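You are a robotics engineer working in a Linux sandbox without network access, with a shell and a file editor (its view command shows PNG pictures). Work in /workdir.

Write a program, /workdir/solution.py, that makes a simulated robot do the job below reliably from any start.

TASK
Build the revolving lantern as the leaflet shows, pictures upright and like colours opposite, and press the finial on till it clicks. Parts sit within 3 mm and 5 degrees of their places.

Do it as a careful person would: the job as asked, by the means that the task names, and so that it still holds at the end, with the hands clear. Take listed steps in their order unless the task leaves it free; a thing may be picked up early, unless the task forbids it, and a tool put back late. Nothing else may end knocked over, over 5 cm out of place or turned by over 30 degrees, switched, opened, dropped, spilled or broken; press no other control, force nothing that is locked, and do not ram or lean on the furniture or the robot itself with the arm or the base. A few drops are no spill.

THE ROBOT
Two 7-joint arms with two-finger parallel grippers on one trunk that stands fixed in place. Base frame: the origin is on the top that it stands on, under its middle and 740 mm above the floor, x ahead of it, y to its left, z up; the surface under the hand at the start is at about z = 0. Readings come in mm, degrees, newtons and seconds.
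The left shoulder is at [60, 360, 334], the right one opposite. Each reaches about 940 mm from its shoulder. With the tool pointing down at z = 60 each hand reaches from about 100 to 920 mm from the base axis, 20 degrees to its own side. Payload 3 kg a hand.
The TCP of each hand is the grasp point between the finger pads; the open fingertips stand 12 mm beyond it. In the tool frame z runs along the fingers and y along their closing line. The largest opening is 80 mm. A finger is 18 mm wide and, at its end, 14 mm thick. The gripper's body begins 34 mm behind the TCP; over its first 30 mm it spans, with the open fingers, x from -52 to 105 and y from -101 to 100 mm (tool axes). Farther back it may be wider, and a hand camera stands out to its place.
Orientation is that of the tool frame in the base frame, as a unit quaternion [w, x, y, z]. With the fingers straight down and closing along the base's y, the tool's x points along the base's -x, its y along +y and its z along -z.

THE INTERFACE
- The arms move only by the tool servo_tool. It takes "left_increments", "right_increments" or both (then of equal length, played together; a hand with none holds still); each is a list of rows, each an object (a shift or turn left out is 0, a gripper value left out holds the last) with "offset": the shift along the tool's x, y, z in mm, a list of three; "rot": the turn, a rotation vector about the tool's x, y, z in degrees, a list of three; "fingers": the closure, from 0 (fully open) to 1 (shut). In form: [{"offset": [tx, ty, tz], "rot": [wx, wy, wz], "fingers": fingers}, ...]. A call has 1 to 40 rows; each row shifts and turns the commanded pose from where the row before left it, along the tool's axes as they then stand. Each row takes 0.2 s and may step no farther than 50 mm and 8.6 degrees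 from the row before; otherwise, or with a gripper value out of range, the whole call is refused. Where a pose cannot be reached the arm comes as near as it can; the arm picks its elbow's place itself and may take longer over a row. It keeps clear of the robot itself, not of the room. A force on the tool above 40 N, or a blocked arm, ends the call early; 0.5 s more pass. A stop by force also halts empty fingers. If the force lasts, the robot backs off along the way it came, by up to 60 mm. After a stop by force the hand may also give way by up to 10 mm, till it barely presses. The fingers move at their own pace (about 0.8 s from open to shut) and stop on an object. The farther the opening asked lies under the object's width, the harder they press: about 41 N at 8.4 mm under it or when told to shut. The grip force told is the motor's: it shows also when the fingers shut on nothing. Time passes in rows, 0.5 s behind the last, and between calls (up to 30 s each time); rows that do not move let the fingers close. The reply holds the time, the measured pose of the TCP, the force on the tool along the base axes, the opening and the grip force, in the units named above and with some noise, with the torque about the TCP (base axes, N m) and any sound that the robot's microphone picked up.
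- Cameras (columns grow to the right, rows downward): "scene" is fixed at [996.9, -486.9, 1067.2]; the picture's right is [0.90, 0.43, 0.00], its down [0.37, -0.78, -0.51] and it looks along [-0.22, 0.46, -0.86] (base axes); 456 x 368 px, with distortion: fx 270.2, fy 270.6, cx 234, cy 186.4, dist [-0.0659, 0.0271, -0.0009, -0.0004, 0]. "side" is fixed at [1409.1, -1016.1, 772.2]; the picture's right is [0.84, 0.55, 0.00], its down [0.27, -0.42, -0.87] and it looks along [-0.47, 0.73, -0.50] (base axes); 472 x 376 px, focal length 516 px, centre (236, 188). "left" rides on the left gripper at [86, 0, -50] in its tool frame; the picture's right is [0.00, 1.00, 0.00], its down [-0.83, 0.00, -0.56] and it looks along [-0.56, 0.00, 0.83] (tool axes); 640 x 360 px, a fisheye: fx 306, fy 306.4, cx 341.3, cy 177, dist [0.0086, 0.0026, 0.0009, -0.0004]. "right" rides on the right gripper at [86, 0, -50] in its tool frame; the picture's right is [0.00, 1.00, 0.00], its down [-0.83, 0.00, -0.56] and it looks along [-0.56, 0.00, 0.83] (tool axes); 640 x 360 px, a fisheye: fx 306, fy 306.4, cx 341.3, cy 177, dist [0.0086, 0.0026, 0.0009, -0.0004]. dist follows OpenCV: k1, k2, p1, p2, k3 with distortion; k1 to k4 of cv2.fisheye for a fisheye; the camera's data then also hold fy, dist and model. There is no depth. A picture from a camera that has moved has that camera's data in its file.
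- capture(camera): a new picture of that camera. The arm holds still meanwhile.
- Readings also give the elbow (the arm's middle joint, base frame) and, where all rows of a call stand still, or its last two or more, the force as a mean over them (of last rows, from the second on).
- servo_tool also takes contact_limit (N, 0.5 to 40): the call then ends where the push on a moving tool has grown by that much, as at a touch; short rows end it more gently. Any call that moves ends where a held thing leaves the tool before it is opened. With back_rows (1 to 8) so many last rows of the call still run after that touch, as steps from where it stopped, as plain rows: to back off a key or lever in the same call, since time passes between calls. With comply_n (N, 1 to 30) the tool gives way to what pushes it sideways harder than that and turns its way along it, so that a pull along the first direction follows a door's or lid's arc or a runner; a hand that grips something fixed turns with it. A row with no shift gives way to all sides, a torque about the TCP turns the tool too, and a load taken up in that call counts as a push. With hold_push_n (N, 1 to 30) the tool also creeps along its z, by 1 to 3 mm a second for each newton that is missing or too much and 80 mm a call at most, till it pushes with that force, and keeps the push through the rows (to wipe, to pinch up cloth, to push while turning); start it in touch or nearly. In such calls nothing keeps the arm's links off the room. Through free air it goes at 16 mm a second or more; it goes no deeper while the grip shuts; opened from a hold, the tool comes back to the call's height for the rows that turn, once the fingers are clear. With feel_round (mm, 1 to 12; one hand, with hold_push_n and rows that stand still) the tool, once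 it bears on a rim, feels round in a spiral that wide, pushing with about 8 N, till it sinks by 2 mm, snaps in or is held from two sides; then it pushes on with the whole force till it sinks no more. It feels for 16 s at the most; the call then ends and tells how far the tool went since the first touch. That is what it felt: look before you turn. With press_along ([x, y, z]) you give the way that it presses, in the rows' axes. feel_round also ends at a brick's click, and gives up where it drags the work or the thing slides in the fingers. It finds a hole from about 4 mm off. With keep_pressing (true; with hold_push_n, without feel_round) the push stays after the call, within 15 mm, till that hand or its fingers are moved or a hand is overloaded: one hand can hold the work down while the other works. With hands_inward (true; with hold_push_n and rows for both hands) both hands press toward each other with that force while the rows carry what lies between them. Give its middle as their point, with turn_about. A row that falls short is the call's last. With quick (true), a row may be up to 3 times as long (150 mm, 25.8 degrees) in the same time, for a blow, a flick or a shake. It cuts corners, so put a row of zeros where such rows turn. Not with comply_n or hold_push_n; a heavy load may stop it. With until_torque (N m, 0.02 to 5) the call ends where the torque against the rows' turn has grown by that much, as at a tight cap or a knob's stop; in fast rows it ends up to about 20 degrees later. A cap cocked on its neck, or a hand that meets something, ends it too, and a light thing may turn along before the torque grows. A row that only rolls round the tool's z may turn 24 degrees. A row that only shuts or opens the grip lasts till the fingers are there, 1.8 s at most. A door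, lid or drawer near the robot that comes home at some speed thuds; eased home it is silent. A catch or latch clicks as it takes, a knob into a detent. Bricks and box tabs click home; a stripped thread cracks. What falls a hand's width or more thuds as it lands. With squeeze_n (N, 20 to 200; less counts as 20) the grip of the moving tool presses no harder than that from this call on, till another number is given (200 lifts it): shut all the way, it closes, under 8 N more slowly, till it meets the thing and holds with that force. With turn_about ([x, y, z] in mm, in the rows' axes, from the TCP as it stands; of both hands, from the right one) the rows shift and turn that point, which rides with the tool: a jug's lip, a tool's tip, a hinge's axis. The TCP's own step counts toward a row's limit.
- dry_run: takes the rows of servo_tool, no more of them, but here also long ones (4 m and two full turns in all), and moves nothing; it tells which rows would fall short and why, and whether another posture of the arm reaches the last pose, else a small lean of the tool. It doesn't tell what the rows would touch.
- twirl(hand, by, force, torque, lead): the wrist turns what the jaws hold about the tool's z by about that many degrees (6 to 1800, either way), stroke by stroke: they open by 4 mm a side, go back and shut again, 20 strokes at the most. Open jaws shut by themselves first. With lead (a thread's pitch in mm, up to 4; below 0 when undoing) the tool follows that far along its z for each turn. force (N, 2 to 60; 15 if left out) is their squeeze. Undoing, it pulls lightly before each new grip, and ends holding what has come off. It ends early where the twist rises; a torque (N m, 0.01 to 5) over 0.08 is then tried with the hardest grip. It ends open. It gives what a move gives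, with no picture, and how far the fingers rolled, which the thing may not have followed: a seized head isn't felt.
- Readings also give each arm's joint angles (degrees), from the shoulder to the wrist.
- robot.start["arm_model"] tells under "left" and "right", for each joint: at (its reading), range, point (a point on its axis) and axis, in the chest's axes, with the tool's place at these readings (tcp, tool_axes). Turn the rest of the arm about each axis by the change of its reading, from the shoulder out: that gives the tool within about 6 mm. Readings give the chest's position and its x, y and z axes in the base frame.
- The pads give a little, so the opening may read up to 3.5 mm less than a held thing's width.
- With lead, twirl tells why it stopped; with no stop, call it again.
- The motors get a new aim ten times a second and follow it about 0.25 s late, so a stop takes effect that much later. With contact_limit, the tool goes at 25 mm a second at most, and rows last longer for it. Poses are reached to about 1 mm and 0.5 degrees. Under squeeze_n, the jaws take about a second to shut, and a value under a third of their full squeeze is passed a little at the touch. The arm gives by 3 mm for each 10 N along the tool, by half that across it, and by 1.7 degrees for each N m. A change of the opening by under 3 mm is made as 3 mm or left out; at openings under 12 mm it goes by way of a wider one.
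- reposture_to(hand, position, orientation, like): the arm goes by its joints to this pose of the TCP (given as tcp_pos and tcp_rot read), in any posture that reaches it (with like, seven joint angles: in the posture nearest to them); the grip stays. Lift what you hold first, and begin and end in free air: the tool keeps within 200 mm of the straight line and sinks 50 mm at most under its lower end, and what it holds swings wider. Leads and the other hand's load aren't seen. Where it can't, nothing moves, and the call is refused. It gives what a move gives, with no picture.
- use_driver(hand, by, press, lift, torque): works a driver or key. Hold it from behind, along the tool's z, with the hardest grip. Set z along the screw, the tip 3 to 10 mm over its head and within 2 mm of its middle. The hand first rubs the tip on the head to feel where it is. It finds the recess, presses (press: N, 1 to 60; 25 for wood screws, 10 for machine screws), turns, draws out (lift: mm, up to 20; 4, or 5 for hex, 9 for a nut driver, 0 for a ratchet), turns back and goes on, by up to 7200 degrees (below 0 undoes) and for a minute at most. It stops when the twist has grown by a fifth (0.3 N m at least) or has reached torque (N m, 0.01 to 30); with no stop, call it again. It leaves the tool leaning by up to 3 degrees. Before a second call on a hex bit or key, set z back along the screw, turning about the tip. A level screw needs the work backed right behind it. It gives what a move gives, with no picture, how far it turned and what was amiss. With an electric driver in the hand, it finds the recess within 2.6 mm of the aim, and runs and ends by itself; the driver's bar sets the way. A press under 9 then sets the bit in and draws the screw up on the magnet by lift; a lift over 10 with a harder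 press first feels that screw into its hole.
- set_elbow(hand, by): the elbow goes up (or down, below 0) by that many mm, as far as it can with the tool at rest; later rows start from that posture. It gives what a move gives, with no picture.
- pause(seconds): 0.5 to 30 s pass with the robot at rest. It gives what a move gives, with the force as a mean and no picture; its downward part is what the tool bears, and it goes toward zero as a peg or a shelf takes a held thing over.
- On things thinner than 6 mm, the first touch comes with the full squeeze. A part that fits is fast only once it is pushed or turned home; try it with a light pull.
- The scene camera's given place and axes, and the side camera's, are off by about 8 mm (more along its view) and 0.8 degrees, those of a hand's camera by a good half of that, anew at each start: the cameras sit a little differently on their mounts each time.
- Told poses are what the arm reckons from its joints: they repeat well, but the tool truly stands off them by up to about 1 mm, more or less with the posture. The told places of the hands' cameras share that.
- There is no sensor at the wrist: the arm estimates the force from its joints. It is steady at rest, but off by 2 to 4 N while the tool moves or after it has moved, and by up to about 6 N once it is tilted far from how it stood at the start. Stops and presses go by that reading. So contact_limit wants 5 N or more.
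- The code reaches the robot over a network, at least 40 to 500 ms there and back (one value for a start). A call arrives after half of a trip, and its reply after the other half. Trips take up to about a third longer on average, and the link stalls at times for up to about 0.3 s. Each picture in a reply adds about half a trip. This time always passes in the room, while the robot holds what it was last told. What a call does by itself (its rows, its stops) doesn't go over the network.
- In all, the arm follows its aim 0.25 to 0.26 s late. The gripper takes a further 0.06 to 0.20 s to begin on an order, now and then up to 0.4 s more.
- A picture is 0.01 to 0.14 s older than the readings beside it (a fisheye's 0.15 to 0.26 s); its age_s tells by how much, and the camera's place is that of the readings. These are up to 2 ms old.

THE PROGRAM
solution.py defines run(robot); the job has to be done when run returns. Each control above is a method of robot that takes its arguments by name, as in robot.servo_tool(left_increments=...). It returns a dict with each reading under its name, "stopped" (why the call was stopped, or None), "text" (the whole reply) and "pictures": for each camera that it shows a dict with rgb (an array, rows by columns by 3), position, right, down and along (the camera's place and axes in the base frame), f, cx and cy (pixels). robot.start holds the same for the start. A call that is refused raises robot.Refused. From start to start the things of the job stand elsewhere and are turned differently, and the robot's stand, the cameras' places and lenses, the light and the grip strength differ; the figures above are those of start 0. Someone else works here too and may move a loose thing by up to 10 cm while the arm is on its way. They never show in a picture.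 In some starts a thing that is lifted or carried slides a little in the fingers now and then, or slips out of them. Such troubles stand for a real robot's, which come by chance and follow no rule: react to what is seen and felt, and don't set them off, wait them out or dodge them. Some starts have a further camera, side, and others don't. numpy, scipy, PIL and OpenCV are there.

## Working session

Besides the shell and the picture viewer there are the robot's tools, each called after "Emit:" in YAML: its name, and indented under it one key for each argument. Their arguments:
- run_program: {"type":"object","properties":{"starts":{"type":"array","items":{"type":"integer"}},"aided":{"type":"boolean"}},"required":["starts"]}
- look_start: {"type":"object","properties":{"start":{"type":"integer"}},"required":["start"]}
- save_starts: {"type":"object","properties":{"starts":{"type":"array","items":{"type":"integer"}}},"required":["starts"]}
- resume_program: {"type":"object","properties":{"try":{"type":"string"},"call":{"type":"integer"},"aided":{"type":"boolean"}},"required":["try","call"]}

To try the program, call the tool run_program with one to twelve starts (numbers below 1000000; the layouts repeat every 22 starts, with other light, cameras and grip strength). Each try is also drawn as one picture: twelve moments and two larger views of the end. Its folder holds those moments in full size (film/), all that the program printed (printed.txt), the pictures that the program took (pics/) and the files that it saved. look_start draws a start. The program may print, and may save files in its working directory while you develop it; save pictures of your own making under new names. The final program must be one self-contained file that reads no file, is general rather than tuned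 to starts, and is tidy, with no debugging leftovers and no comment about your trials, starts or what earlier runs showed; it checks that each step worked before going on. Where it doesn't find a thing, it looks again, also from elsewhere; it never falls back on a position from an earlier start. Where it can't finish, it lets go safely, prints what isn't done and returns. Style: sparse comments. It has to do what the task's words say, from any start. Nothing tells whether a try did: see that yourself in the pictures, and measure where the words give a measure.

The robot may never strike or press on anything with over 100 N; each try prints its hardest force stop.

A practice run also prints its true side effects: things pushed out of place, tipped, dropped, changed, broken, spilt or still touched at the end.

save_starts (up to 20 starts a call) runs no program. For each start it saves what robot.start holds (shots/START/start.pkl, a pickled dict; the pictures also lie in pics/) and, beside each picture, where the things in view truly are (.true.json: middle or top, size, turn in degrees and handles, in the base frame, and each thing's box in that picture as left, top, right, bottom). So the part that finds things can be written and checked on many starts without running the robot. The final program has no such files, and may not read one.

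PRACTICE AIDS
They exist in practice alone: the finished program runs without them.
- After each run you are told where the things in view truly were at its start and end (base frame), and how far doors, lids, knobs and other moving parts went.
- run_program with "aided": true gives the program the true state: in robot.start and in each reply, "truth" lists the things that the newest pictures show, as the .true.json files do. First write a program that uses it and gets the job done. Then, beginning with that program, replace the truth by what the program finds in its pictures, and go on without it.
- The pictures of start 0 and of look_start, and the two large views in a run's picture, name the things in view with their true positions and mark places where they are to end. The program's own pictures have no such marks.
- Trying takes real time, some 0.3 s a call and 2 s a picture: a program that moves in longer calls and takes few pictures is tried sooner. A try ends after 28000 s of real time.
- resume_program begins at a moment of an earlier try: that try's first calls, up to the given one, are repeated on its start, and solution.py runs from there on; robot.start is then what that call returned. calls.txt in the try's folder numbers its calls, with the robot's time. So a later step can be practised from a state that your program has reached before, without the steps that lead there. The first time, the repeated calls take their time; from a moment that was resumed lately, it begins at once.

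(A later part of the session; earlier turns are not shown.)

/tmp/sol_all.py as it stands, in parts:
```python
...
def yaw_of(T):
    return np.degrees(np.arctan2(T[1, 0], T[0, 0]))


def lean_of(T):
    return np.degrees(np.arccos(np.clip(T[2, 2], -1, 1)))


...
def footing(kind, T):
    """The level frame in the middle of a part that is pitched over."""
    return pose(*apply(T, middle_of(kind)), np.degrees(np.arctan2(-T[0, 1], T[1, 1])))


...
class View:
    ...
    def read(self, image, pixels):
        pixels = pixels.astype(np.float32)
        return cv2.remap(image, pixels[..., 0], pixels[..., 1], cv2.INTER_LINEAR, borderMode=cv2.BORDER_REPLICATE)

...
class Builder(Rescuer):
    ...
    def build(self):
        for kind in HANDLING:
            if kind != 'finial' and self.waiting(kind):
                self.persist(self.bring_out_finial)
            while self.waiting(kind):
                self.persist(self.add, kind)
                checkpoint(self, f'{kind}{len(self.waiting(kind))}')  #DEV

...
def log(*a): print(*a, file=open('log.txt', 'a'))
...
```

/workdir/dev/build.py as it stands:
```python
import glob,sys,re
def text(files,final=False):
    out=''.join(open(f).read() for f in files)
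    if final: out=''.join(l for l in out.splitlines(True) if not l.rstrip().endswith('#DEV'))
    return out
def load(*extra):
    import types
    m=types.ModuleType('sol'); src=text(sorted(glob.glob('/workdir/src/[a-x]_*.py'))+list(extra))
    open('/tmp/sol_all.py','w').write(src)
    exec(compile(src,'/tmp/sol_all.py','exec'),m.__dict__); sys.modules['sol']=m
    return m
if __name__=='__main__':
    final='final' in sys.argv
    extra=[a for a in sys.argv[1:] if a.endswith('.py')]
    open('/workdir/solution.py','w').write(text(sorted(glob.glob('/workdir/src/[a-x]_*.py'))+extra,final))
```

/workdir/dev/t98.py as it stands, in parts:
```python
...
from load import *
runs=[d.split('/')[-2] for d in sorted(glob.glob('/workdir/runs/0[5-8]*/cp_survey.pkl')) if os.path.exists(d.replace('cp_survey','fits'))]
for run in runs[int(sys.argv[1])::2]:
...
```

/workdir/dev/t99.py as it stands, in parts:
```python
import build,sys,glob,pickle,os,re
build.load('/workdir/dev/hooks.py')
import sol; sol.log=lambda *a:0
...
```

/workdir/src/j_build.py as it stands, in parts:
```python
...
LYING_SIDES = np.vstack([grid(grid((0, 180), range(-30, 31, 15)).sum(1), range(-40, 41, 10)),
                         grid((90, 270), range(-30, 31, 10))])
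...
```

```bash
cd /workdir; sed -n '409,545p' runs/082_start149/log.txt | grep -vE "ROUTE|view" | awk '!/  fit / || /spindle/ && ++n%8==0' | cut -c1-200; sed -n '1160,1200p' runs/082_start148/log.txt | cut -c1-200
```

```text
JOB spindle left 0 0.85 tilt -15
  [140 289.1] servo l  p[684.6  19.3  80.6] F[-1.2  0.5  1.9] M[ 0.07 -0.09 -0.06] g25.5  
  [141 291.8] repos r  p[ 519.6 -470.   440.3] F[ 0.5 -0.1 -0.2] M[-0.07  0.2  -0.1 ] g41.8  
  [142 293.8] repos l  p[757.7 155.1 137.7] F[-0.9  1.3  0.5] M[ 0.01 -0.26  0.02] g25.5  
  [143 295.4] pause l  p[757.  154.6 137.8] F[-0.9  1.4  2.2] M[-0.13 -0.21  0.1 ] g25.5  
  [145 297.8] servo l  p[757.5 157.4 106.2] F[-1.3  2.2  1.6] M[-0.26 -0.19 -0.08] g25.5  
  [146 300.2] servo l {'contact_limit': 8} p[756.5 156.8  77.4] F[-0.6 -0.6  2.4] M[ 0.17 -0.13  0.02] g25.5  
  [147 301.8] servo l  p[756.6 156.8  77.7] F[-0.4 -0.4  2.5] M[ 0.11 -0.1  -0.01] g5.9  
  [148 303.8] servo l  p[756.4 156.8 102.4] F[1.3 0.3 0.3] M[ 0.13  0.04 -0.12] g5.9  
  [149 305.4] servo l  p[756.5 156.9 136.8] F[-2.5  2.   1.7] M[ 0.06 -0.32 -0.14] g5.9  
  [150 306.8] servo r  p[ 520.  -469.9  440. ] F[ 0.2  0.2 -0.1] M[-0.03  0.09 -0.11] g35.9  
  [151 309.2] repos l  p[499.7   0.3 480.1] F[-0.8 -0.1  0.6] M[ 0.02 -0.11 -0.06] g5.9  
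  [152 311.5] repos r  p[ 525.3 -244.3  383.3] F[-0.6 -1.4  0.7] M[-0.18  0.    0.03] g35.9  
  [153 313.7] repos r  p[505.9 -71.4 387.2] F[-2.4 -2.  -1.3] M[-0.05  0.08  0.  ] g35.9  
  [154 315.6] repos r  p[500.1  -0.3 339.6] F[-2.  -3.4 -0.8] M[-0.27  0.19  0.08] g35.9  
NOTE posture [ 8. -0. -8.  0.  0.  1.  0.]
  [155 317.1] pause r  p[500.    0.4 340.6] F[-2.  -3.5 -0.9] M[-0.24  0.19  0.1 ] g35.9  
  fit 236 spindle v[28] share 0.84 d[-0.79 -0.21 -1.3   0.04 -1.43  0.01] at [499.5   -2.56 405.47] yaw 59.7 lean 1.4
  [157 322.6] servo r {'contact_limit': 8} p[499.7  -0.7 425.9] F[-0.4 -2.3 -2.3] M[-0.14  0.25  0.13] g35.9  
  [158 324.2] servo r  p[499.7  -0.8 425.8] F[-1.5 -2.3 -1.7] M[-0.12  0.26  0.15] g12.5  
NOTE helper 12.5 [-1.5 -2.3 -1.7] [-0.6  1.1  1.7]
  [159 325.6] servo l  p[499.8   0.3 480. ] F[-1.5  0.9  1.7] M[-0.08 -0.25 -0.02] g20.0  
  [160 327.6] servo l {'contact_limit': 8} p[498.9  -0.8 464.4] F[-0.6  0.2  0. ] M[ 0.07 -0.21  0.03] g20.0  
  [161 331.1] servo l {'contact_limit': 5} p[499.6  -0.7 454.1] F[-1.1  1.6  3. ] M[-0.03 -0.21 -0.05] g20.0 stopped in row 13 (left hand): the force on the tool changed by as much as  
  [162 332.8] servo l  p[499.9  -0.7 454. ] F[-0.6  1.7  3.5] M[ 0.01 -0.33 -0.04] g5.9  
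NOTE deep [-0.47 -0.47 45.72] [-2.2 -2.1 -0.8] [-0.6  1.7  3.5]
  [163 334.4] servo r  p[499.7  -0.8 424.6] F[-0.9 -2.1 -0.9] M[-0.22  0.19  0.14] g35.6  
  [164 336.9] servo r  p[499.3  -0.7 345.6] F[-0.9 -1.6  0.6] M[-0.33  0.2   0.12] g35.6  
  [165 339.1] repos r  p[ 515.1 -119.3  377.9] F[-0.8 -1.1 -0.4] M[-0.3   0.16  0.16] g35.6  
  [166 341.2] repos r  p[ 530.5 -316.8  417.4] F[-0.8 -0.8 -0.6] M[ 0.01  0.17 -0.02] g35.6  
  [167 343.1] repos r  p[ 520.2 -470.6  440.5] F[ 0.5 -0.4  0.6] M[ 0.02  0.12 -0.12] g35.6  
NOTE onward 0.97
  [168 345.6] repos l  p[685.1  18.6 111.2] F[-0.9  0.9  0.9] M[ 0.06 -0.05 -0.07] g5.9  
NOTE witness 0.43 [  65.67 -245.07   92.35]
  [169 348.9] repos r  p[ 725.3 -130.5  158.4] F[-1.  -2.6  1.2] M[ 0.13 -0.05 -0.1 ] g35.6  
  [170 350.4] pause r  p[ 725.5 -130.8  158.2] F[-1.2 -2.2  1.1] M[ 0.04 -0.07  0.03] g35.6  
  fit 247 spindle v[29, 30] share 0.21 d[-0.25  0.27 -2.24 -0.01 -0.03  0.  ] at [684.9   18.5   51.42] yaw 64.8 lean 0.0
  [173 354.5] servo l  p[684.6  18.6  89.8] F[-2.5  1.6  0.8] M[ 0.01 -0.29  0.06] g5.9  
  [174 356.0] pause l  p[684.6  18.7  90.1] F[-2.7  1.4  0.7] M[ 0.02 -0.3   0.06] g5.9  
  fit 259 spindle v[31, 32] share 0.82 d[-0.37  0.15  0.25 -0.   -0.14  0.  ] at [684.47  18.53  43.73] yaw 64.8 lean 0.2
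  fit 267 spindle v[31, 32] share 0.80 d[-0.62  0.16  4.33 -0.    0.12  0.  ] at [684.45  18.49  43.65] yaw 64.8 lean 0.1
  [177 359.7] servo l  p[684.3  18.7  84.9] F[-2.6  1.4  0.2] M[-0.17 -0.33  0.08] g5.9  
  [178 362.2] servo l {'contact_limit': 7} p[685.5  17.9  70.9] F[-3.1  0.9  2.5] M[ 0.07 -0.41  0.04] g5.9 stopped in row 6 (left hand): the force on the tool changed by as much as w 
  [179 363.4] servo l  p[685.2  18.2  70.9] F[-3.6  1.2  6.1] M[ 0.05 -0.26  0.02] g5.9  
  [180 364.9] pause l  p[685.3  18.2  70.9] F[-3.3  1.1  6.3] M[ 0.04 -0.25  0.02] g5.9  
  fit 278 spindle v[33, 34] share 0.68 d[-0.06  0.05 -3.02 -0.01 -0.34 -0.  ] at [685.35  17.85  19.55] yaw 64.9 lean 0.3
   SHORT spindle 0.6394443635016813 [ 0.19 -0.2 ]
  [183 369.2] servo l  p[686.5  18.2  70.8] F[-1.5  1.1  8.3] M[ 0.14 -0.2   0.07] g14.1  
  [184 371.2] pause l  p[686.5  18.2  70.7] F[-1.6  1.4  8.2] M[ 0.11 -0.21  0.07] g14.1  
  [185 375.9] servo l  p[685.1  18.5  73.7] F[-1.8 -0.1  2.6] M[ 0.25 -0.25 -0.12] g14.1  
  [186 377.3] servo l  p[684.8  18.6  73.3] F[-2.9  2.4  2. ] M[-0.01 -0.42 -0.1 ] g26.0  
  [187 379.1] servo l  p[685.4  18.6 118.6] F[-0.4  2.1  0.1] M[-0.06 -0.13 -0.29] g26.0  
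  [188 380.5] pause l  p[685.4  18.6 118.8] F[-0.5  2.2  0.3] M[-0.06 -0.13 -0.29] g26.0  
  fit 289 spindle v[35, 36] share 0.08 d[-0.04  0.99  1.31 -0.1   0.16 -0.  ] at [684.27  19.02  29.59] yaw 64.9 lean 0.2
   CHECK 0.05 [ 0.08  0.83 -0.  ] 0.09022241805909752
TROUBLE the spindle does not show in its place
  [191 384.1] servo l  p[685.4  18.7 118.7] F[-0.4  2.3  0.1] M[-0.07 -0.12 -0.29] g38.1  
  [192 386.5] servo l  p[684.9  18.7 168.5] F[-3.   0.4  0.2] M[ 0.09 -0.46 -0.17] g38.1  
JOB panel#1 left 0 0.89 tilt 5
  [431 785.6] servo l  p[631.3  54.6 161. ] F[ 0.5 -0.4 -1. ] M[ 0.04 -0.01  0.04] g15.0  
ROUTE right 25 1
  [432 788.0] repos r  p[ 520.4 -469.3  439.5] F[ 1.2  2.  -0.1] M[-0.13  0.07  0.1 ] g36.4  
ROUTE left 25 2
  [433 789.5] repos l  p[654.8  57.6 222.6] F[-0.1  0.5  0.2] M[-0.1   0.    0.26] g15.0  
  [434 792.2] repos l  p[757.6 221.1 198.1] F[-0.7  0.5 -1. ] M[-0.11 -0.12  0.14] g15.0  
  [435 794.1] repos l  p[805.9 420.1 168.3] F[-1.5 -0.4  0.5] M[ 0.04 -0.41  0.13] g15.0  
  [436 795.5] pause l  p[806.1 419.7 168.4] F[-1.4 -0.5  0.7] M[ 0.03 -0.38  0.13] g15.0  
  view 100 left
  fit 601 panel stand v[100] share 0.88 d[-0.31  1.82 -0.   -0.    0.    0.84] at [786.26 416.81  -0.  ] yaw 99.8 lean 0.0
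  fit 602 panel stand v[100] share 0.87 d[-0.47  1.78 -0.   -0.    0.    6.84] at [786.25 416.83  -0.  ] yaw 99.8 lean 0.0
  fit 603 panel stand v[100] share 0.88 d[-0.11  1.85 -0.   -0.    0.   -5.16] at [786.25 416.81  -0.  ] yaw 99.8 lean 0.0
  fit 604 panel stand v[100] share 0.87 d[-0.3   5.82 -0.   -0.    0.    0.85] at [786.26 416.82  -0.  ] yaw 99.8 lean 0.0
  fit 605 panel stand v[100] share 0.88 d[-0.3  -2.18 -0.   -0.    0.    0.84] at [786.25 416.82  -0.  ] yaw 99.8 lean 0.0
  fit 606 panel v[100] share 0.13 d[-0.35 -0.18  0.   -0.53 -0.   -0.11] at [804.72 419.66   8.  ] yaw 99.7 lean 0.5
  fit 607 panel v[100] share 0.93 d[-0.4  -1.04 -0.   -2.83 -0.   -0.13] at [805.57 419.76   8.05] yaw 99.7 lean 5.3
  fit 608 panel v[100] share 0.26 d[-0.43 -0.37  0.   -1.56  0.   -0.24] at [804.92 419.62   7.98] yaw 99.6 lean 0.9
  fit 609 panel v[100] share 0.92 d[-0.35 -1.09 -0.   -0.35 -0.   -0.13] at [805.61 419.82   8.1 ] yaw 99.7 lean 5.4
  fit 610 panel v[100] share 0.24 d[-0.44 -0.24  0.   -3.86  0.   -0.18] at [804.79 419.58   7.98] yaw 99.6 lean 1.1
  fit 611 panel v[100] share 0.16 d[-0.14  0.93 -0.   -0.58 -0.    0.66] at [807.52 420.36   8.  ] yaw 100.5 lean 0.6
  fit 612 panel v[100] share 0.07 d[-0.34  0.05  0.    0.01  0.    0.04] at [808.43 420.32   8.  ] yaw 99.9 lean 2.5
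  fit 613 panel v[100] share 0.20 d[-0.13  1.28 -0.   -2.58 -0.    0.83] at [807.18 420.32   8.06] yaw 100.7 lean 0.1
  fit 614 panel v[100] share 0.94 d[-0.09  1.95  0.   -0.9  -0.   -0.12] at [806.52 420.24   7.83] yaw 99.7 lean 5.9
  fit 615 panel v[100] share 0.01 d[-0.19 -0.    0.    0.   -0.    0.  ] at [808.45 420.48   8.  ] yaw 99.8 lean 5.0
  fit 616 panel v[100] share 0.53 d[-2.18 -0.17  0.   -2.74 -0.   -0.09] at [801.08 417.17   8.  ] yaw 99.7 lean 2.7
  fit 617 panel v[100] share 0.53 d[-1.56 -0.34  0.   -0.32 -0.   -0.08] at [801.13 417.82   8.01] yaw 99.8 lean 2.8
  fit 618 panel v[100] share 0.10 d[-0.29 -0.08  0.   -0.37 -0.   -0.06] at [800.67 419.02   8.  ] yaw 99.8 lean 2.1
  fit 619 panel v[100] share 0.53 d[-2.34 -0.71  0.    1.99 -0.   -0.08] at [801.64 417.11   8.06] yaw 99.8 lean 3.0
  fit 620 panel v[100] share 0.03 d[ 0.37 -0.25  0.    1.06  0.   -0.16] at [800.72 419.71   7.98] yaw 99.7 lean 6.1
  [438 798.8] servo l  p[797.7 419.2 136.1] F[-0.7 -0.8  0.1] M[ 0.01 -0.09  0.12] g15.0  
  [439 800.9] servo l {'contact_limit': 8} p[796.8 417.4 111.3] F[ 0.1 -0.9  5.4] M[0.15 0.06 0.11] g15.0  
  [440 802.6] servo l  p[796.7 417.4 111. ] F[-0.2 -0.2  0.3] M[ 0.13 -0.02  0.07] g29.0  
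TROUBLE the panel could not be reached
  [441 804.1] servo l  p[796.8 417.4 111.2] F[-0.2 -0.3  0.3] M[ 0.14 -0.03  0.05] g41.0  
  [442 806.6] servo l  p[795.6 417.2 158.3] F[-1.7 -1.  -1.2] M[ 0.02 -0.33 -0.04] g41.0  
  [443 808.0] pause l  p[795.6 417.2 158.1] F[-1.6 -0.9 -1.2] M[ 0.   -0.32 -0.06] g41.0  
  view 101 left
ROUTE left 25 1
  [445 811.0] repos l  p[802.2 423.6 249.3] F[-1.3  0.4 -0.1] M[-0.02 -0.32  0.15] g41.0  
  [446 813.3] repos l  p[790.  429.4 339.9] F[-2.2  0.1  1.2] M[ 0.   -0.41  0.32] g41.0  
```

```bash
cd /workdir; sed -n '10030,10140p' runs/082_start154/text.txt | grep -E "^[0-9]|right_|leant|reach" | grep -vE "moment|gripper_force|finger_gap" | cut -c1-200; cat src/b_arm.py; grep -i -A0 "leant" runs/020_start29/text.txt runs/050_start46/text.txt | head -4
```

```text
right_elbow: [375.1, -288.9, 382.0]
652 time_s: 970.2
right_tcp_pos: [869.2, -206.4, 74.7]
right_tcp_rot: [0.054, 0.942, -0.293, 0.153]
right_ft_force: [0.7, 1.1, -0.4]
right_mean force: [0.61, 1.14, -0.42]
right_joint angles: [12.5, 66.9, 0.8, 53.7, -19.7, 48.8, -121.0]
right_elbow: [375.1, -288.9, 382.0]
654 time_s: 976.2
right_tcp_pos: [867.2, -206.9, 43.7]
right_tcp_rot: [0.025, 0.948, -0.31, 0.073]
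right_ft_force: [-0.3, 1.3, -0.8]
right_joint angles: [11.4, 82.7, 2.5, 27.0, -10.0, 64.7, -128.4]
right_elbow: [377.0, -293.2, 291.8]
655 time_s: 977.4
right_tcp_pos: [867.3, -207.2, 40.3]
right_tcp_rot: [0.024, 0.948, -0.31, 0.074]
right_ft_force: [1.1, 0.6, -0.3]
right_joint angles: [11.6, 84.0, 1.9, 25.4, -9.4, 64.9, -128.6]
right_elbow: [375.8, -293.1, 285.1]
right hand out of reach, approached as far as the arm can: row 2 (row 2: the arm is stretched; short by 6.0 mm and 0.0 degrees)
the right forearm leant on something, up to 19 N
656 time_s: 978.3
right_tcp_pos: [867.4, -207.2, 40.6]
right_tcp_rot: [0.024, 0.948, -0.31, 0.074]
right_ft_force: [0.7, 0.6, -0.2]
right_mean force: [0.85, 0.6, -0.13]
right_joint angles: [11.6, 83.9, 1.9, 25.4, -9.4, 64.9, -128.6]
right_elbow: [376.1, -292.8, 286.1]
the right forearm leant on something, up to 6 N
657 time_s: 980.3
right_tcp_pos: [866.7, -207.0, 88.4]
right_tcp_rot: [0.025, 0.948, -0.31, 0.074]
right_ft_force: [0.6, 1.2, -0.9]
right_joint angles: [11.0, 71.6, 2.5, 41.0, -10.2, 61.8, -127.7]
right_elbow: [378.9, -294.2, 356.2]
the right forearm leant on something, up to 5 N
658 time_s: 981.4


# ---------------------------------------------------------------- arm model

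LINKS = ((0, 0, 0), (0, 0, -90), (0, 316, 90), (82.5, 0, 90), (-82.5, 384, -90), (0, 0, 90), (88, 0, 90))
TOOL_LENGTH = 207.
STRAIGHT_ELBOW = np.arctan2(82.5, 316) + np.arctan2(82.5, 384)


class Arm:
    def __init__(self, hand, chest):
        self.hand = hand
        s = self.side = 1 if hand == 'right' else -1
        self.shoulder = np.array(chest, float) + [60, -360 * s, 0]
        self.signs = np.array([s, 1, s, -1, s, -1, s])
        self.zero = np.array([0, 0, 0, 0, 0, 180, 0])
        self.low = np.radians([-156, -92, -156, -166, -156, 10, -45 * s - 154])
        self.high = np.radians([156, 92, 156, -35, 156, 200, -45 * s + 154])
        # Balls (x, y, z, radius) that cover the links, by the frame that they ride on.
        self.link_balls = {
            2: [(0, 0, -190, 75), (0, 0, -100, 75), (40, 0, -20, 85)],
            3: [(0, 0, 45, 75), (0, 0, -45, 75), (-70, 50, 0, 78)],
            4: [(0, 0, -275, 64), (0, 0, -228, 64), (0, 60 * s, -185, 44), (0, 80 * s, -150, 37),
                (0, 85 * s, -120, 36), (0, 85 * s, -90, 37), (0, 85 * s, -55, 44), (0, 82 * s, 0, 57),
                (0, 38 * s, 0, 57), (0, -6 * s, 0, 57)],
            7: [(0, 0, -228, 54), (0, 0, -190, 54)]}
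        body = [(x, y, -46, 15) for x in (-11, 11) for y in np.linspace(-90, 90, 13)]
        body += [(0, y, -70, 27) for y in np.linspace(-79, 79, 9)]
        body += [(0, y, -90, 28) for y in np.linspace(-77, 77, 7)]
        body += [(x, y, -62, 18) for x in (-16, 16) for y in (-30, -10, 10, 30)]
        body += [(-42, y, z, 14) for y in (-8, 8) for z in (-53, -71)]
        body += [(x, y, z, 15) for x in (85, 100) for y in (-7, 7) for z in (-58, -73)]
        body += [(40, 0, -88, 20), (62, 0, -80, 20), (0, 0, -128, 50), (0, 0, -155, 50),
                 (0, -68 * s, -134, 33), (0, 65 * s, -120, 18), (0, 90 * s, -120, 18)]
        self.body_balls = np.array(body, float)

    def from_readings(self, angles):
        return np.radians(self.zero + self.signs * np.array(angles, float))

    def to_readings(self, q):
        return ((np.degrees(q) - self.zero) * self.signs).tolist()

    def frames(self, q):
        q = np.atleast_2d(q)
        T, out = moved(np.eye(4), self.shoulder), []
        for (a, d, alpha), angle in zip(LINKS, q.T):
            turn = np.tile(np.eye(4), (len(q), 1, 1))
            turn[:, 0, 0] = turn[:, 1, 1] = np.cos(angle)
            turn[:, 1, 0] = np.sin(angle)
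            turn[:, 0, 1] = -turn[:, 1, 0]
            turn[:, 2, 3] = d
            T = T @ pose(a, roll=alpha) @ turn
            out.append(T)
        return np.stack(out + [T @ pose(z=TOOL_LENGTH, yaw=180)], 1)

    def allows(self, q):
        return ((q > self.low) & (q < self.high)).all(-1)

    def may_reach(self, T):
        flange = T[:, :3, 3] - TOOL_LENGTH * T[:, :3, 2] - self.shoulder
        along = dot(flange, T[:, :3, 2])
        return np.hypot(np.sqrt(np.abs(dot(flange, flange) - along**2)) - 88, along) < 718

    def solve(self, T, swivel):
        """Joints for tool poses T with the elbow swung sideways by swivel; nan where out of reach."""
        upper, fore = np.hypot(316, 82.5), np.hypot(384, 82.5)
        axis = T[:, :3, 2]
        flange = T[:, :3, 3] - TOOL_LENGTH * axis - self.shoulder
        forearm = unit(flange) - .5 * UP
        swivel = np.radians(swivel)[:, None]
        for _ in range(12):
            wrist = flange - 88 * unit(forearm - dot(forearm, axis)[:, None] * axis)
            d = np.linalg.norm(wrist, axis=1, keepdims=True)
            u = wrist / d
            across = unit(np.cross(UP, u))
            v = np.cos(swivel) * np.cross(u, across) + np.sin(swivel) * across
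            rise = np.arccos(np.clip((upper**2 + d**2 - fore**2) / (2 * upper * d), -1, 1)) + np.arctan2(82.5, 316)
            fall = np.arccos(np.clip((fore**2 + d**2 - upper**2) / (2 * fore * d), -1, 1)) + np.arctan2(82.5, 384)
            forearm = np.cos(fall) * u - np.sin(fall) * v
        z3, x3 = np.cos(rise) * u + np.sin(rise) * v, np.sin(rise) * u - np.cos(rise) * v
        back = np.where(dot(z3[:, :2], u[:, :2]) < 0, -1, 1)
        q = np.zeros((len(T), 7))
        q[:, 0] = np.arctan2(back * z3[:, 1], back * z3[:, 0])
        q[:, 1] = back * np.arccos(z3[:, 2])
        local = np.einsum('nji,nj->ni', self.frames(q)[:, 2, :3, :3], x3)
        q[:, 2] = np.arctan2(local[:, 1], local[:, 0])
        q[:, 3] = -(rise + fall)[:, 0]
        R = self.frames(q)[:, 3, :3, :3].transpose(0, 2, 1) @ T[:, :3, :3]
        q[:, 4] = np.arctan2(-R[:, 2, 2], R[:, 0, 2])
        q[:, 5] = np.arccos(np.clip(-R[:, 1, 2], -1, 1))
        middle = (self.low[6] + self.high[6]) / 2
        q[:, 6] = (np.arctan2(R[:, 1, 1], -R[:, 1, 0]) - middle + np.pi) % (2 * np.pi) - np.pi + middle
        miss = np.linalg.norm(self.frames(q)[:, 7, :3, 3] - T[:, :3, 3], axis=1)
        q[(miss > .5) | ~self.allows(q)] = np.nan
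        return q

    def follow(self, q, T, steps):
        """Joints after a straight servo move from q to the tool poses T; nan where it falls short."""
        lost = np.isnan(q[:, 0])
        q = np.where(lost[:, None], (self.low + self.high) / 2, q)
        for left in list(range(steps, 0, -1)) + [1]:
            F = self.frames(q)
            axes, tcp = F[:, :7, :3, 2], F[:, 7, :3, 3]
            J = np.concatenate([np.cross(axes, tcp[:, None] - F[:, :7, :3, 3]) / 300, axes], 2)
            turn = np.radians(rotvec(T[:, :3, :3] @ F[:, 7, :3, :3].transpose(0, 2, 1)))
            error = np.hstack([(T[:, :3, 3] - tcp) / 300, turn])[..., None] / left
            q = q + (J @ np.linalg.solve(J.transpose(0, 2, 1) @ J + 1e-5 * np.eye(6), error))[..., 0]
            lost |= ~self.allows(q)
        q[lost | (np.abs(error).max((1, 2)) > .02)] = np.nan
        return q

    def hand_balls(self, gap):
        rows = [(x, 7, z, 6.5) for x in (-3, 3) for z in (5.5, -3)] + [(0, 11, -14, 10), (0, 15, -26, 11)]
        fingers = [(x, s * (gap / 2 + y), z, r) for x, y, z, r in rows for s in (-1, 1)]
        return np.vstack([fingers, self.body_balls])

    def balls(self, q, tool_balls=None):
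        F = self.frames(q)
        parts = list(self.link_balls.items()) + ([] if tool_balls is None else [(7, tool_balls)])
        return np.concatenate([placed_balls(F[:, i], np.array(b, float)) for i, b in parts], 1)


def placed_balls(T, balls):
    centres = balls[:, :3] @ T[:, :3, :3].transpose(0, 2, 1) + T[:, None, :3, 3]
    return np.concatenate([centres, np.broadcast_to(balls[:, 3:], centres.shape[:2] + (1,))], 2)


Solid = namedtuple('Solid', 'form pose half paint')


def clearances(solids, balls, cap=60.):
    """Gap between each ball (x, y, z, radius) and the nearest solid."""
    flat = np.ascontiguousarray(balls.reshape(-1, 4).T, np.float32)
    best = np.full(flat.shape[1], cap, np.float32)
    low, high = (flat[:3] - flat[3]).min(1, initial=1e6) - cap, (flat[:3] + flat[3]).max(1, initial=-1e6) + cap
    for s in solids:
        R, origin = s.pose[:3, :3].astype(np.float32), s.pose[:3, 3:].astype(np.float32)
        extent = np.abs(R) @ s.half
        if (origin[:, 0] + extent < low).any() or (origin[:, 0] - extent > high).any():
            continue
        d = np.abs(R.T @ (flat[:3] - origin)) - s.half[:, None].astype(np.float32)
        near = np.flatnonzero(np.maximum(np.maximum(d[0], d[1]), d[2]) - flat[3] < best)
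        r = 0 if s.form == 'box' else s.half[0]
        x, y, z = d[0, near] + r, d[1, near] + r, d[2, near]
        side = np.hypot(np.maximum(x, 0), np.maximum(y, 0)) + np.minimum(np.maximum(x, y), 0) - r
        full = np.hypot(np.maximum(side, 0), np.maximum(z, 0)) + np.minimum(np.maximum(side, z), 0)
        if s.form == 'ball':
            full = np.sqrt(x * x + y * y + (z + r)**2) - r
        best[near] = np.minimum(best[near], full - flat[3, near])
    return best.reshape(balls.shape[:-1])


def cast(solids, eye, rays):
    """Distance along each ray to each solid; inf where it misses."""
    out = np.full((len(solids), len(rays)), np.inf)
    for row, s in zip(out, solids):
        o, d = (eye - s.pose[:3, 3]) @ s.pose[:3, :3], rays @ s.pose[:3, :3] + 1e-12
        enter, leave = ((-np.sign(d) * s.half - o) / d).max(1), ((np.sign(d) * s.half - o) / d).min(1)
        if s.form != 'box':
            n = 2 if s.form == 'rod' else 3
            a, b = dot(d[:, :n], d[:, :n]), d[:, :n] @ o[:n]
            root = b * b - a * (o[:n] @ o[:n] - s.half[0]**2)
            half = np.sign(root) * np.sqrt(np.abs(root))
            enter, leave = np.maximum(enter, (-b - half) / a), np.minimum(leave, (-b + half) / a)
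        hit = (enter < leave) & (enter > 0)
        row[hit] = enter[hit]
    return out
runs/020_start29/text.txt:the left wrist leant on something, up to 34 N
--
runs/050_start46/text.txt:the left forearm leant on something, up to 37 N
--
```

```bash
cd /workdir; grep -c "EXTRA {'[a-z]* hand out of reach" runs/0[5-8]*/log.txt | grep -v ":0"; grep -h "EXTRA" runs/0[6-8]*/log.txt | grep -o "EXTRA.*" | sed 's/[0-9.]\+/N/g' | cut -c1-150 | sort | uniq -c | sort -rn | head -20; sed -n '1760,1856p' runs/082_start154/log.txt | grep "fit " | awk '{print $6,$0}' | sort -rn | head -4 | cut -c1-170; grep SCENE runs/082_start154/log.txt | grep -o "'finial.*"; cd dev; python - <<'E'
import pickle,sys
import build; build.load('/workdir/dev/hooks.py')
from sol import *
import glob,re
for f in sorted(glob.glob('/workdir/runs/08[02]*/cp_survey.pkl')):
    d,sc,_=pickle.load(open(f,'rb')); 
    L=open(f.replace('cp_survey.pkl','log.txt')).read()
    g={}
    for m in re.finditer(r'finial v\[(\d+)\] share ([\d.]+) .* lean ([\d.]+)',L): g.setdefault(m[1],[]).append((float(m[2]),float(m[3])))
    print(f.split('/')[-2],round(lean_of(sc['poses']['finial']),1),[max(v) for v in g.values() if len(v)>50])
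E
```

```text
runs/072_start131/log.txt:1
runs/074_start3/log.txt:6
runs/082_start154/log.txt:1
     37 EXTRA {'heard': 'snap'}
     22 EXTRA {'heard': 'thud'}
      6 EXTRA {'left hand out of reach, approached as far as the arm can': 'row N (row N: the arm would meet the other arm; short by N mm and N degrees)'}
      2 EXTRA {'the right forearm leant on something, up to N N': ''}
      1 EXTRA {'right hand out of reach, approached as far as the arm can': 'row N (row N: the arm is stretched; short by N mm and N degrees)', 'the right for
      1 EXTRA {'left hand out of reach, approached as far as the arm can': 'row N (row N: the arm is stretched; short by N mm and N degrees)'}
0.97   fit 994 finial v[150] share 0.97 d[ 0.3   5.08 -0.   -0.   15.74 -1.1 ] at [ 877.06 -213.03   13.43] yaw -35.5 lean 107.7
0.97   fit 993 finial v[150] share 0.97 d[ 0.28  5.08 -0.   -0.   -1.16 -1.01] at [ 877.08 -213.03   13.45] yaw -36.0 lean 107.8
0.97   fit 977 finial v[150] share 0.97 d[ 5.28  0.08 -0.   -0.   15.77 -0.95] at [ 877.08 -213.03   13.44] yaw -35.5 lean 107.8
0.97   fit 976 finial v[150] share 0.97 d[ 5.28  0.08 -0.   -0.   -1.13 -1.04] at [ 877.08 -213.03   13.45] yaw -36.0 lean 107.9
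'finial': ([919.4, -177.2, 13.8], np.float64(-14.6))} {'panel#2', 'panel#0'}
080_start138 111.6 [(0.8, 111.6), (0.94, 109.1), (0.95, 108.7), (0.98, 108.3), (0.94, 3.2)]
080_start141 109.5 [(0.91, 109.1), (0.91, 107.8), (0.96, 108.3)]
080_start142 108.2 [(0.9, 108.1), (0.94, 106.4), (0.83, 96.3), (0.91, 100.6), (0.9, 103.1)]
080_start143 110.6 [(0.89, 109.8), (0.87, 110.8), (0.83, 106.3), (0.83, 101.2), (0.96, 108.4)]
080_start144 110.7 [(0.96, 109.2), (0.94, 108.3), (0.97, 109.1)]
080_start145 110.0 [(0.97, 109.0)]
080_start146 109.5 [(0.88, 108.0), (0.92, 109.4), (0.99, 105.1), (0.98, 104.2), (0.85, 110.6), (0.87, 100.0), (0.97, 109.0)]
080_start147 108.9 [(0.85, 110.7), (0.81, 109.4), (0.94, 108.1)]
082_start148 113.2 [(0.9, 107.7), (0.91, 107.7), (0.92, 107.7)]
082_start149 111.5 [(0.97, 108.4), (0.94, 108.0), (0.95, 107.8), (0.88, 108.3), (0.94, 108.8)]
082_start150 112.5 [(0.96, 109.1), (0.94, 109.3), (0.94, 109.1)]
082_start151 110.8 [(0.96, 107.8), (0.24, 111.1), (0.97, 108.4)]
082_start152 108.9 [(0.91, 109.0), (0.87, 109.1), (0.81, 108.9), (0.8, 96.8), (0.97, 108.4)]
082_start153 108.6 [(0.91, 106.9), (0.95, 107.1), (0.89, 107.5), (0.95, 107.8), (0.93, 108.8)]
082_start154 110.2 [(0.97, 107.9), (0.87, 100.9), (0.88, 100.4), (0.95, 108.1)]
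082_start155 110.5 [(0.96, 107.9), (0.97, 107.7), (0.98, 108.4)]
```

```bash
cd /workdir; grep -nE "TROUBLE|FINIAL|carry|RAKE|STROKE|^==" runs/082_start154/log.txt | cut -c1-150; grep -nE "finial v\[[0-9]+, " runs/082_start154/log.txt | cut -c1-170 | head -5;  sed -n '1760,1856p' runs/082_start154/log.txt | grep "fit " | head -2 | cut -c1-170; cd dev; python - <<'E'
import pickle,sys
import build; build.load('/workdir/dev/hooks.py')
from sol import *
for t in ('survey','roof0'):
    d,sc,_=pickle.load(open(f'/workdir/runs/082_start154/cp_{t}.pkl','rb')); T=sc['poses']['finial']; print(T.round(2), footing('finial',T)[:3,3], yaw_of(footing('finial',T)), lean_of(T))
print(LYING_SIDES[68],LYING_SIDES[29])
E
```

```text
73:== survey call 55 t 74.6
75:RAKE finial 0.05217245196102078 ('right', 'post#0') 0
96:STROKE 0.2155009341782562 0.14415504455607167 [ 927.94 -157.32    2.5 ] [-42.43 -42.43   0.  ]
209:FINIAL 0.6 0.6
307:== light0 call 145 t 226.4
308:FINIAL 0.61 0.61
448:== spindle0 call 199 t 304.9
449:FINIAL 0.61 0.61
544:== drum0 call 232 t 347.4
545:FINIAL 0.61 0.61
650:== post3 call 271 t 398.3
751:== post2 call 306 t 442.1
856:== post1 call 344 t 489.9
956:== post0 call 378 t 531.1
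957:FINIAL 0.61 0.61
1021:FINIAL 0.6 0.6
1194:== panel3 call 461 t 664.0
1309:== panel2 call 496 t 718.4
1450:== panel1 call 542 t 787.2
1568:== panel0 call 580 t 848.8
1569:FINIAL 0.6 0.6
1663:== frame0 call 613 t 899.7
1664:FINIAL 0.61 0.61
1758:== roof0 call 645 t 946.1
1760:   carry option right 68 0.6147234986520245 0.8509507309111513 0.7814915147385003 [ 760.   -170.59] -90.00000000000001
1856:TROUBLE the finial could not be reached
1971:   carry option right 29 0.8299953399148265 0.8686750437755959 0.779949415839394 [762.43 -80.91] -105.00000000000001
2352:== finial0 call 728 t 1107.7
119:  fit 6 finial v[13, 14, 15] share 0.83 d[ 2.4  -1.19 -0.    0.    8.63 10.1 ] at [ 876.95 -212.56   15.01] yaw -36.4 lean 117.6
120:  fit 7 finial v[13, 14, 15] share 0.43 d[ 0.8  -1.16  0.   -0.   -3.89 -0.58] at [ 857.91 -198.97   12.99] yaw 134.3 lean 105.1
121:  fit 8 finial v[13, 14, 15] share 0.23 d[-1.19  0.39  0.    0.    2.5   2.21] at [950.58 -65.66  14.05] yaw 92.1 lean 111.5
122:  fit 9 finial v[13, 14, 15] share 0.22 d[ 0.48 -0.45 -0.    0.   -7.2   5.47] at [951.91 -93.32  12.44] yaw -82.9 lean 101.8
123:  fit 10 finial v[14, 15] share 0.14 d[ 7.01  0.61 -0.    0.    6.22 23.11] at [ 955.13 -362.09   14.61] yaw -84.6 lean 115.0
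  fit 924 finial v[150] share 0.84 d[-0.47  0.2   0.    0.   14.55 -0.03] at [ 872.   -209.43    0.77] yaw 145.0 lean 14.5
  fit 925 finial v[150] share 0.96 d[ 0.29  0.1  -0.   -0.   -1.19 -0.98] at [ 877.07 -213.03   13.44] yaw -35.9 lean 107.8
[[   0.33   -0.25   -0.91  919.44]
 [  -0.09   -0.97    0.24 -177.21]
 [  -0.94    0.     -0.34   13.83]
 [   0.      0.      0.      1.  ]] [ 910.4  -174.86   10.4 ] 165.41106033250244 110.16324066000284
[[   0.37   -0.57   -0.73  876.95]
 [  -0.27   -0.82    0.5  -212.56]
 [  -0.89    0.01   -0.46   15.01]
 [   0.      0.      0.      1.  ]] [ 869.69 -207.56   10.4 ] 145.0669681518955 117.58725668367126
[180.  10.] [ 15. -20.]
```

```bash
cd /workdir; python - <<'E'
import glob,re,numpy as np
np.set_printoptions(precision=1,suppress=True,linewidth=200)
for f in sorted(glob.glob('runs/0[5-8]*/log.txt')):
    L=open(f).read().split('\n'); tilt=None
    for i,l in enumerate(L):
        m=re.match(r'JOB spindle (\w)\w+ 0 \S+ tilt (\S+)',l)
        if m: tilt=m[1]+m[2]
        if l.startswith('   SHORT spindle'):
            prev=[x for x in L[max(0,i-40):i] if x.startswith('  [')][-1]
            nxt=[x for x in L[i:i+60] if x.startswith('  [')][:5]
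            if len(nxt)<5 or ' pause' not in nxt[1] or 'g14' not in nxt[0] and 'g13' not in nxt[0]: continue
            def pf(x):
                m=re.search(r'p\[([^\]]+)\] F\[([^\]]+)\]',x); return np.array(m[1].split(),float),np.array(m[2].split(),float)
            p0,F0=pf(prev); p1,F1=pf(nxt[1]); p2,F2=pf(nxt[2]); p3,F3=pf(nxt[3])
            c=[x for x in L[i:i+80] if 'CHECK' in x][:1]
            print(f[5:-8].ljust(13),tilt,l.split()[2][:4],'open',p1-p0,'rise',p2-p1,'F',F0-F3,F1-F3,F2-F3,c[0].split()[1] if c else '')
E
```

```text
056_start1    l-15 0.27 open [ 0.7 -1.2 -0.2] rise [-2.   1.2  2.6] F [-0.4  0.8  4.2] [0.1 0.2 8. ] [-0.3 -0.6 -0.2] 0.78
056_start11   l-15 0.18 open [ 1.2  0.4 -0.1] rise [-1.8  0.1  1.4] F [-1.5  1.   6.4] [-1.2  0.8  9.2] [-0.3  0.7  0. ] 0.78
056_start15   r30 0.59 open [ 0.2  0.  -0.1] rise [-1.1 -0.5  2.2] F [1.2 1.9 6.3] [-0.5  0.9  8.7] [0. 0. 0.] 0.77
056_start9    l-15 0.36 open [ 1.   0.2 -0.1] rise [-1.2  0.4  2.1] F [ 0.8 -0.7  5.1] [0.6 0.1 8.8] [0.1 0.  0. ] 0.74
059_start75   r30 0.63 open [ 0.8  0.1 -0.1] rise [-1.4 -0.4  2.8] F [0.4 0.8 4.6] [-0.3  0.4  8.4] [ 0.1 -0.1  0.1] 0.75
059_start81   r30 0.89 open [ 0.3 -0.1  0. ] rise [-0.8 -0.3  3.1] F [-1.4 -0.9  7. ] [ 0.  -0.3  9. ] [0.  0.  0.1] 0.78
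059_start86   r25 0.82 open [ 0.8  0.6 -0.1] rise [-2.  -1.2  1.2] F [-0.7 -1.9  3. ] [-3.1 -3.9  7.1] [ 0.   0.  -0.1] 0.76
059_start89   l-15 0.39 open [1.  0.6 0. ] rise [-1.5  0.   1.6] F [-2.8  0.4  5. ] [-1.4  0.7  6.5] [0. 0. 0.] 0.75
059_start90   r30 0.10 open [ 1.   0.3 -0.1] rise [-1.3 -0.6  2. ] F [-1.2 -1.6  5.2] [-0.5 -0.1  8.1] [ 0.1 -0.1 -0.1] 0.76
059_start91   r25 0.45 open [ 0.1 -0.1 -0.1] rise [-0.8 -0.4  3.2] F [-0.1  1.   5.5] [-0.4  1.1  9.2] [ 0.1 -0.1  0. ] 0.82
059_start92   r30 0.33 open [0.8 0.6 0. ] rise [-0.5 -1.5  3.1] F [-1.6  0.2  3.7] [-1.7  0.   7.6] [-0.2  0.   0. ] 0.78
060_start103  r25 0.24 open [ 0.9  0.1 -0.3] rise [-1.3 -0.1  2.2] F [0.  0.4 5.8] [-0.8  0.1 11.1] [0.  0.  0.2] 0.79
060_start114  r30 0.07 open [ 0.5 -0.3 -0.1] rise [-1.2  0.1  2.8] F [-0.1 -0.4  5. ] [ 0.2 -0.2  8.3] [0.2 0.  0. ] 0.73
060_start115  r30 0.50 open [1.  0.6 0. ] rise [-1.2 -0.8  0.9] F [1.4 0.  6.3] [ 0.5 -0.6 10.5] [ 0.7  0.6 -0.1] 0.76
060_start116  l-15 0.64 open [0.2 0.8 0. ] rise [-0.8 -0.2  3.1] F [-1.3 -0.5  6. ] [-0.4 -0.2  7.6] [ 0.3  0.  -0.1] 0.75
060_start117  r30 0.34 open [-0.1  0.1 -0.2] rise [-0.9 -0.6  3.1] F [ 0.5 -0.8  5. ] [ 0.3 -0.6  9.1] [0.  0.1 0.2] 0.74
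060_start118  l30 0.54 open [ 0.2  0.  -0.1] rise [-1.2  0.1  3. ] F [-0.9  1.   4.4] [-0.4  1.8  8. ] [0.1 0.  0.1] 0.77
060_start119  l-15 0.24 open [ 0.3 -0.1 -0.1] rise [-0.8 -0.1  3.2] F [ 0.2 -0.2  5.8] [0.  0.6 9.8] [0.3 0.3 0. ] 0.74
060_start121  l-15 0.38 open [ 0.3  0.6 -0.2] rise [-0.5 -0.4  3.2] F [-0.6 -0.5  6. ] [-0.8  0.   8.5] [0. 0. 0.] 0.72
061_start18   l-15 0.29 open [ 1.3  0.  -0.2] rise [-1.9  0.7  2.1] F [-1.4  0.7  6.3] [-0.5  0.7  8.8] [0. 0. 0.] 0.74
061_start3    r25 0.93 open [ 1.5  0.7 -0.1] rise [-1.7 -0.7  1.2] F [-1.1 -0.2  6.1] [-1.3 -1.1 10.5] [ 0.  -0.1  0. ] 0.78
061_start7    r30 0.96 open [ 0.5 -0.2  0. ] rise [-0.5 -0.5  2.9] F [0.  1.1 6. ] [0.4 0.2 9.2] [ 0.1  0.2 -0.2] 0.76
061_start9    l-15 0.40 open [ 0.8 -0.2 -0.1] rise [-1.2  0.3  3.3] F [0.3 0.1 3.4] [0.4 0.2 6.9] [ 0.1 -0.2  0.3] 0.73
062_start120  r25 0.35 open [0.3 0.3 0.2] rise [-1.2 -0.5  1.6] F [-1.6 -0.4  4.8] [-1.  -0.3  8.4] [ 0.1 -0.1  0. ] 0.77
062_start122  r30 0.39 open [ 0.7  0.2 -0.1] rise [-1.  -1.1  3. ] F [ 0.2 -2.5  5.1] [ 0.2 -1.7  7.7] [0.1 0.  0. ] 0.74
062_start123  r30 0.62 open [ 0.7  0.2 -0.2] rise [-0.7 -0.4  3.2] F [0.6 0.4 2.5] [-0.8 -0.3  8.5] [0.2 0.  0.2] 0.85
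062_start124  r25 0.15 open [ 0.6  0.2 -0.1] rise [-1.6 -0.6  1.6] F [-1.1 -0.9  5.3] [-0.2  0.   8.6] [ 0.   0.  -0.1] 0.81
062_start126  l-15 0.37 open [ 0.6 -0.2  0. ] rise [-1.   0.6  1.9] F [ 0.5 -2.4  5.8] [-0.1 -1.   9.1] [-0.1  0.   0.1] 0.79
062_start127  l-15 0.61 open [ 0.5 -0.6  0. ] rise [-1.   0.8  1.8] F [-2.5 -0.2  6.1] [0.8 0.3 8.4] [-0.2  0.2 -0.1] 0.78
062_start128  l-15 0.57 open [ 1.5 -0.5  0. ] rise [-2.4  0.8  2.4] F [-2.2  1.8  4.6] [-0.4  0.9  6.9] [0.  0.  0.1] 0.75
062_start129  l-15 0.66 open [ 1.   0.7 -0.1] rise [-1.6 -0.6  1.8] F [-1.2 -0.6  5.1] [-0.2 -0.1  7.1] [0. 0. 0.] 0.71
063_start130  r25 0.68 open [1.  0.2 0.3] rise [-1.4 -1.   1. ] F [-0.6  0.   5.3] [-0.3  0.   9.2] [0.  0.  0.2] 0.79
063_start131  l-15 0.63 open [ 1.4 -0.4  0. ] rise [-2.   0.6  1. ] F [-0.9  0.2  5. ] [0.1 3.1 7.4] [ 0.9  0.9 -0.1] 0.63
063_start132  l-15 0.49 open [ 1.  -0.3 -0.3] rise [-1.4  0.9  3.1] F [0.2 0.8 6.8] [-1.   2.2  9.4] [0.  0.1 0. ] 0.7
063_start133  l-15 0.28 open [-0.1  0.  -0.1] rise [-0.1  0.4  1.9] F [-2.4  0.4  7.9] [-1.6  0.2  9.7] [0.  0.1 0. ] 0.8
063_start134  r30 0.22 open [ 0.4 -0.2 -0.1] rise [-0.9 -0.2  3.2] F [-0.9 -0.7  1.4] [-1.4 -1.1  5.1] [ 0.1 -0.2  0.1] 0.69
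063_start135  r25 1.06 open [0.7 0.3 0. ] rise [-0.4 -0.3  2.8] F [0.6 0.9 5.1] [-0.6 -0.3 10.4] [ 0.   0.2 -0.1] 0.82
063_start136  r30 0.92 open [ 0.7  0.6 -0.3] rise [-1.5 -0.9  3.1] F [-0.5  0.6  4.7] [-0.5 -0.8  8.5] [-0.4  0.1  0.3] 0.81
063_start137  r30 0.73 open [ 0.6  0.4 -0.3] rise [-0.8 -0.3  1.3] F [-0.7 -1.1  6.3] [-0.4 -0.6 10.5] [-0.1 -0.2 -0.2] 0.79
074_start0    l-15 0.72 open [ 0.7 -0.3  0.1] rise [-0.9  1.2  2.8] F [-1.3  2.1  4.2] [-0.8  1.4  8.7] [ 0.  -0.1  0. ] 0.75
074_start1    l-15 0.53 open [ 0.7 -0.6  0. ] rise [-1.   0.4  2.7] F [0.1 0.2 4.2] [0.5 0.6 7.1] [0. 0. 0.] 0.74
074_start10   r25 0.44 open [0.8 0.4 0.2] rise [-1.6 -0.4  0.9] F [-0.9 -0.8  5. ] [-1.1 -1.2  9.4] [ 0.1 -0.1  0. ] 0.87
074_start3    r25 0.40 open [1.2 0.5 0.2] rise [-1.7 -0.7  1. ] F [-0.7 -0.9  5.7] [-0.5 -0.9 10.7] [0.  0.1 0. ] 0.74
074_start4    r30 0.75 open [ 0.4  0.3 -0.1] rise [-0.7 -0.1  3. ] F [-0.7 -0.2  2.7] [-0.8 -0.5  8.3] [0. 0. 0.] 0.78
074_start5    r30 0.61 open [ 1.   0.5 -0.1] rise [-1.2 -0.6  1.1] F [-1.4 -0.6  3.9] [-1.  -0.4  8. ] [ 0.1  0.1 -0.1] 0.72
074_start6    l-15 0.39 open [ 0.2 -0.6  0.1] rise [-1.1  0.7  2.9] F [0.5 2.2 6.9] [-0.3  0.1 11.3] [-0.1 -0.1  0. ] 0.73
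074_start8    l30 0.66 open [ 1.  -0.3 -0.1] rise [-1.4  1.   2.1] F [-2.1  0.1  6.3] [-2.2  0.8  9.7] [-0.2  0.1 -0.2] 0.7
080_start138  l-15 1.17 open [ 0.   0.4 -0.1] rise [-0.5 -0.3  3.9] F [-1.9  0.4  5.6] [-1.8  0.3  8.6] [-0.1 -0.1  0. ] 0.77
080_start141  l-15 0.46 open [ 1.2 -0.1 -0.1] rise [-1.5  0.3  2.3] F [-0.7 -0.3  7. ] [ 0.4 -0.4  9.4] [ 0.1  0.  -0.2] 0.8
080_start142  r25 0.88 open [ 0.4 -0.1 -0.1] rise [-0.8 -0.5  2.4] F [ 0.9 -0.5  4.5] [1.7 0.9 7.8] [0.5 0.  0.2] 0.76
080_start143  l-15 0.36 open [ 0.6 -0.5  0.2] rise [-1.6 -0.1  2.9] F [-1.1  1.   4.7] [-1.2  0.6  8.8] [-0.1  0.   0. ] 0.8
080_start144  r30 0.57 open [0.5 0.1 0. ] rise [-1.4 -0.2  2.1] F [-3.4 -0.7  5.8] [-1.7  0.   9.2] [-0.1  0.   0.1] 0.76
080_start145  r30 0.65 open [ 1.4  0.  -0.3] rise [-1.6  0.2  2.2] F [-0.2 -0.6  5.1] [-0.4 -0.9 10.7] [-0.1  0.  -0.1] 0.7
080_start146  r25 0.29 open [1.3 0.3 0.1] rise [-1.6 -1.   1.7] F [-1.9 -1.5  4.2] [-0.7 -1.   9.1] [0.1 0.  0.2] 0.77
080_start147  r30 1.24 open [ 0.4  0.5 -0.3] rise [-1.7 -0.7  3.2] F [ 0.3 -0.4  3.7] [-1.  -0.9  9.5] [ 0.1 -0.1  0.1] 0.73
082_start148  l-15 0.49 open [ 0.  -0.5  0. ] rise [-0.8  1.2  1.9] F [-0.8  0.9  5.9] [-0.6  1.3  9.1] [0.  0.1 0.1] 0.75
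082_start149  l-15 0.63 open [ 1.2  0.  -0.2] rise [-1.4  0.3  3. ] F [-0.4 -1.3  4.3] [ 1.3 -1.   6.2] [ 1.1 -2.5  0.6] 0.05
082_start149  l-15 0.56 open [ 0.7 -0.1 -0.1] rise [-1.4  0.5  0.9] F [0.6 2.2 4.2] [-0.4  1.   9.8] [-0.1 -0.1  0.3] 0.83
082_start150  l-15 1.05 open [ 0.9 -0.2 -0.3] rise [-1.5  0.2  1.9] F [-1.4  1.2  5.7] [-0.2  0.4  8.3] [0.8 1.2 0.2] 0.83
082_start151  l-15 0.55 open [ 1.3  0.4 -0.2] rise [-1.6  0.2  1.2] F [0.  0.7 5. ] [-0.8  0.4  7.9] [-0.1  0.   0. ] 0.74
082_start152  r25 0.42 open [0.5 0.1 0. ] rise [-1.  -0.5  1.8] F [-0.8  1.1  3.9] [-1.6  0.3  7.4] [-0.1  0.1  0.1] 0.73
082_start153  r25 0.63 open [ 0.6  0.3 -0.1] rise [-1.1 -0.3  2.8] F [1.5 1.  4.3] [-0.7  1.4  7.7] [ 0.1  0.  -0.1] 0.77
082_start154  l-15 0.67 open [ 1.2 -0.6  0. ] rise [-1.7  0.2  3.1] F [0.6 0.7 6.1] [0.7 0.9 8.8] [0.  0.1 0.1] 0.79
082_start155  l-15 0.30 open [ 0.9  0.2 -0.2] rise [-2.   0.5  3.3] F [-1.5  0.7  4.1] [-0.5  0.1  5.8] [-0.1  0.  -0.1] 0.74
```

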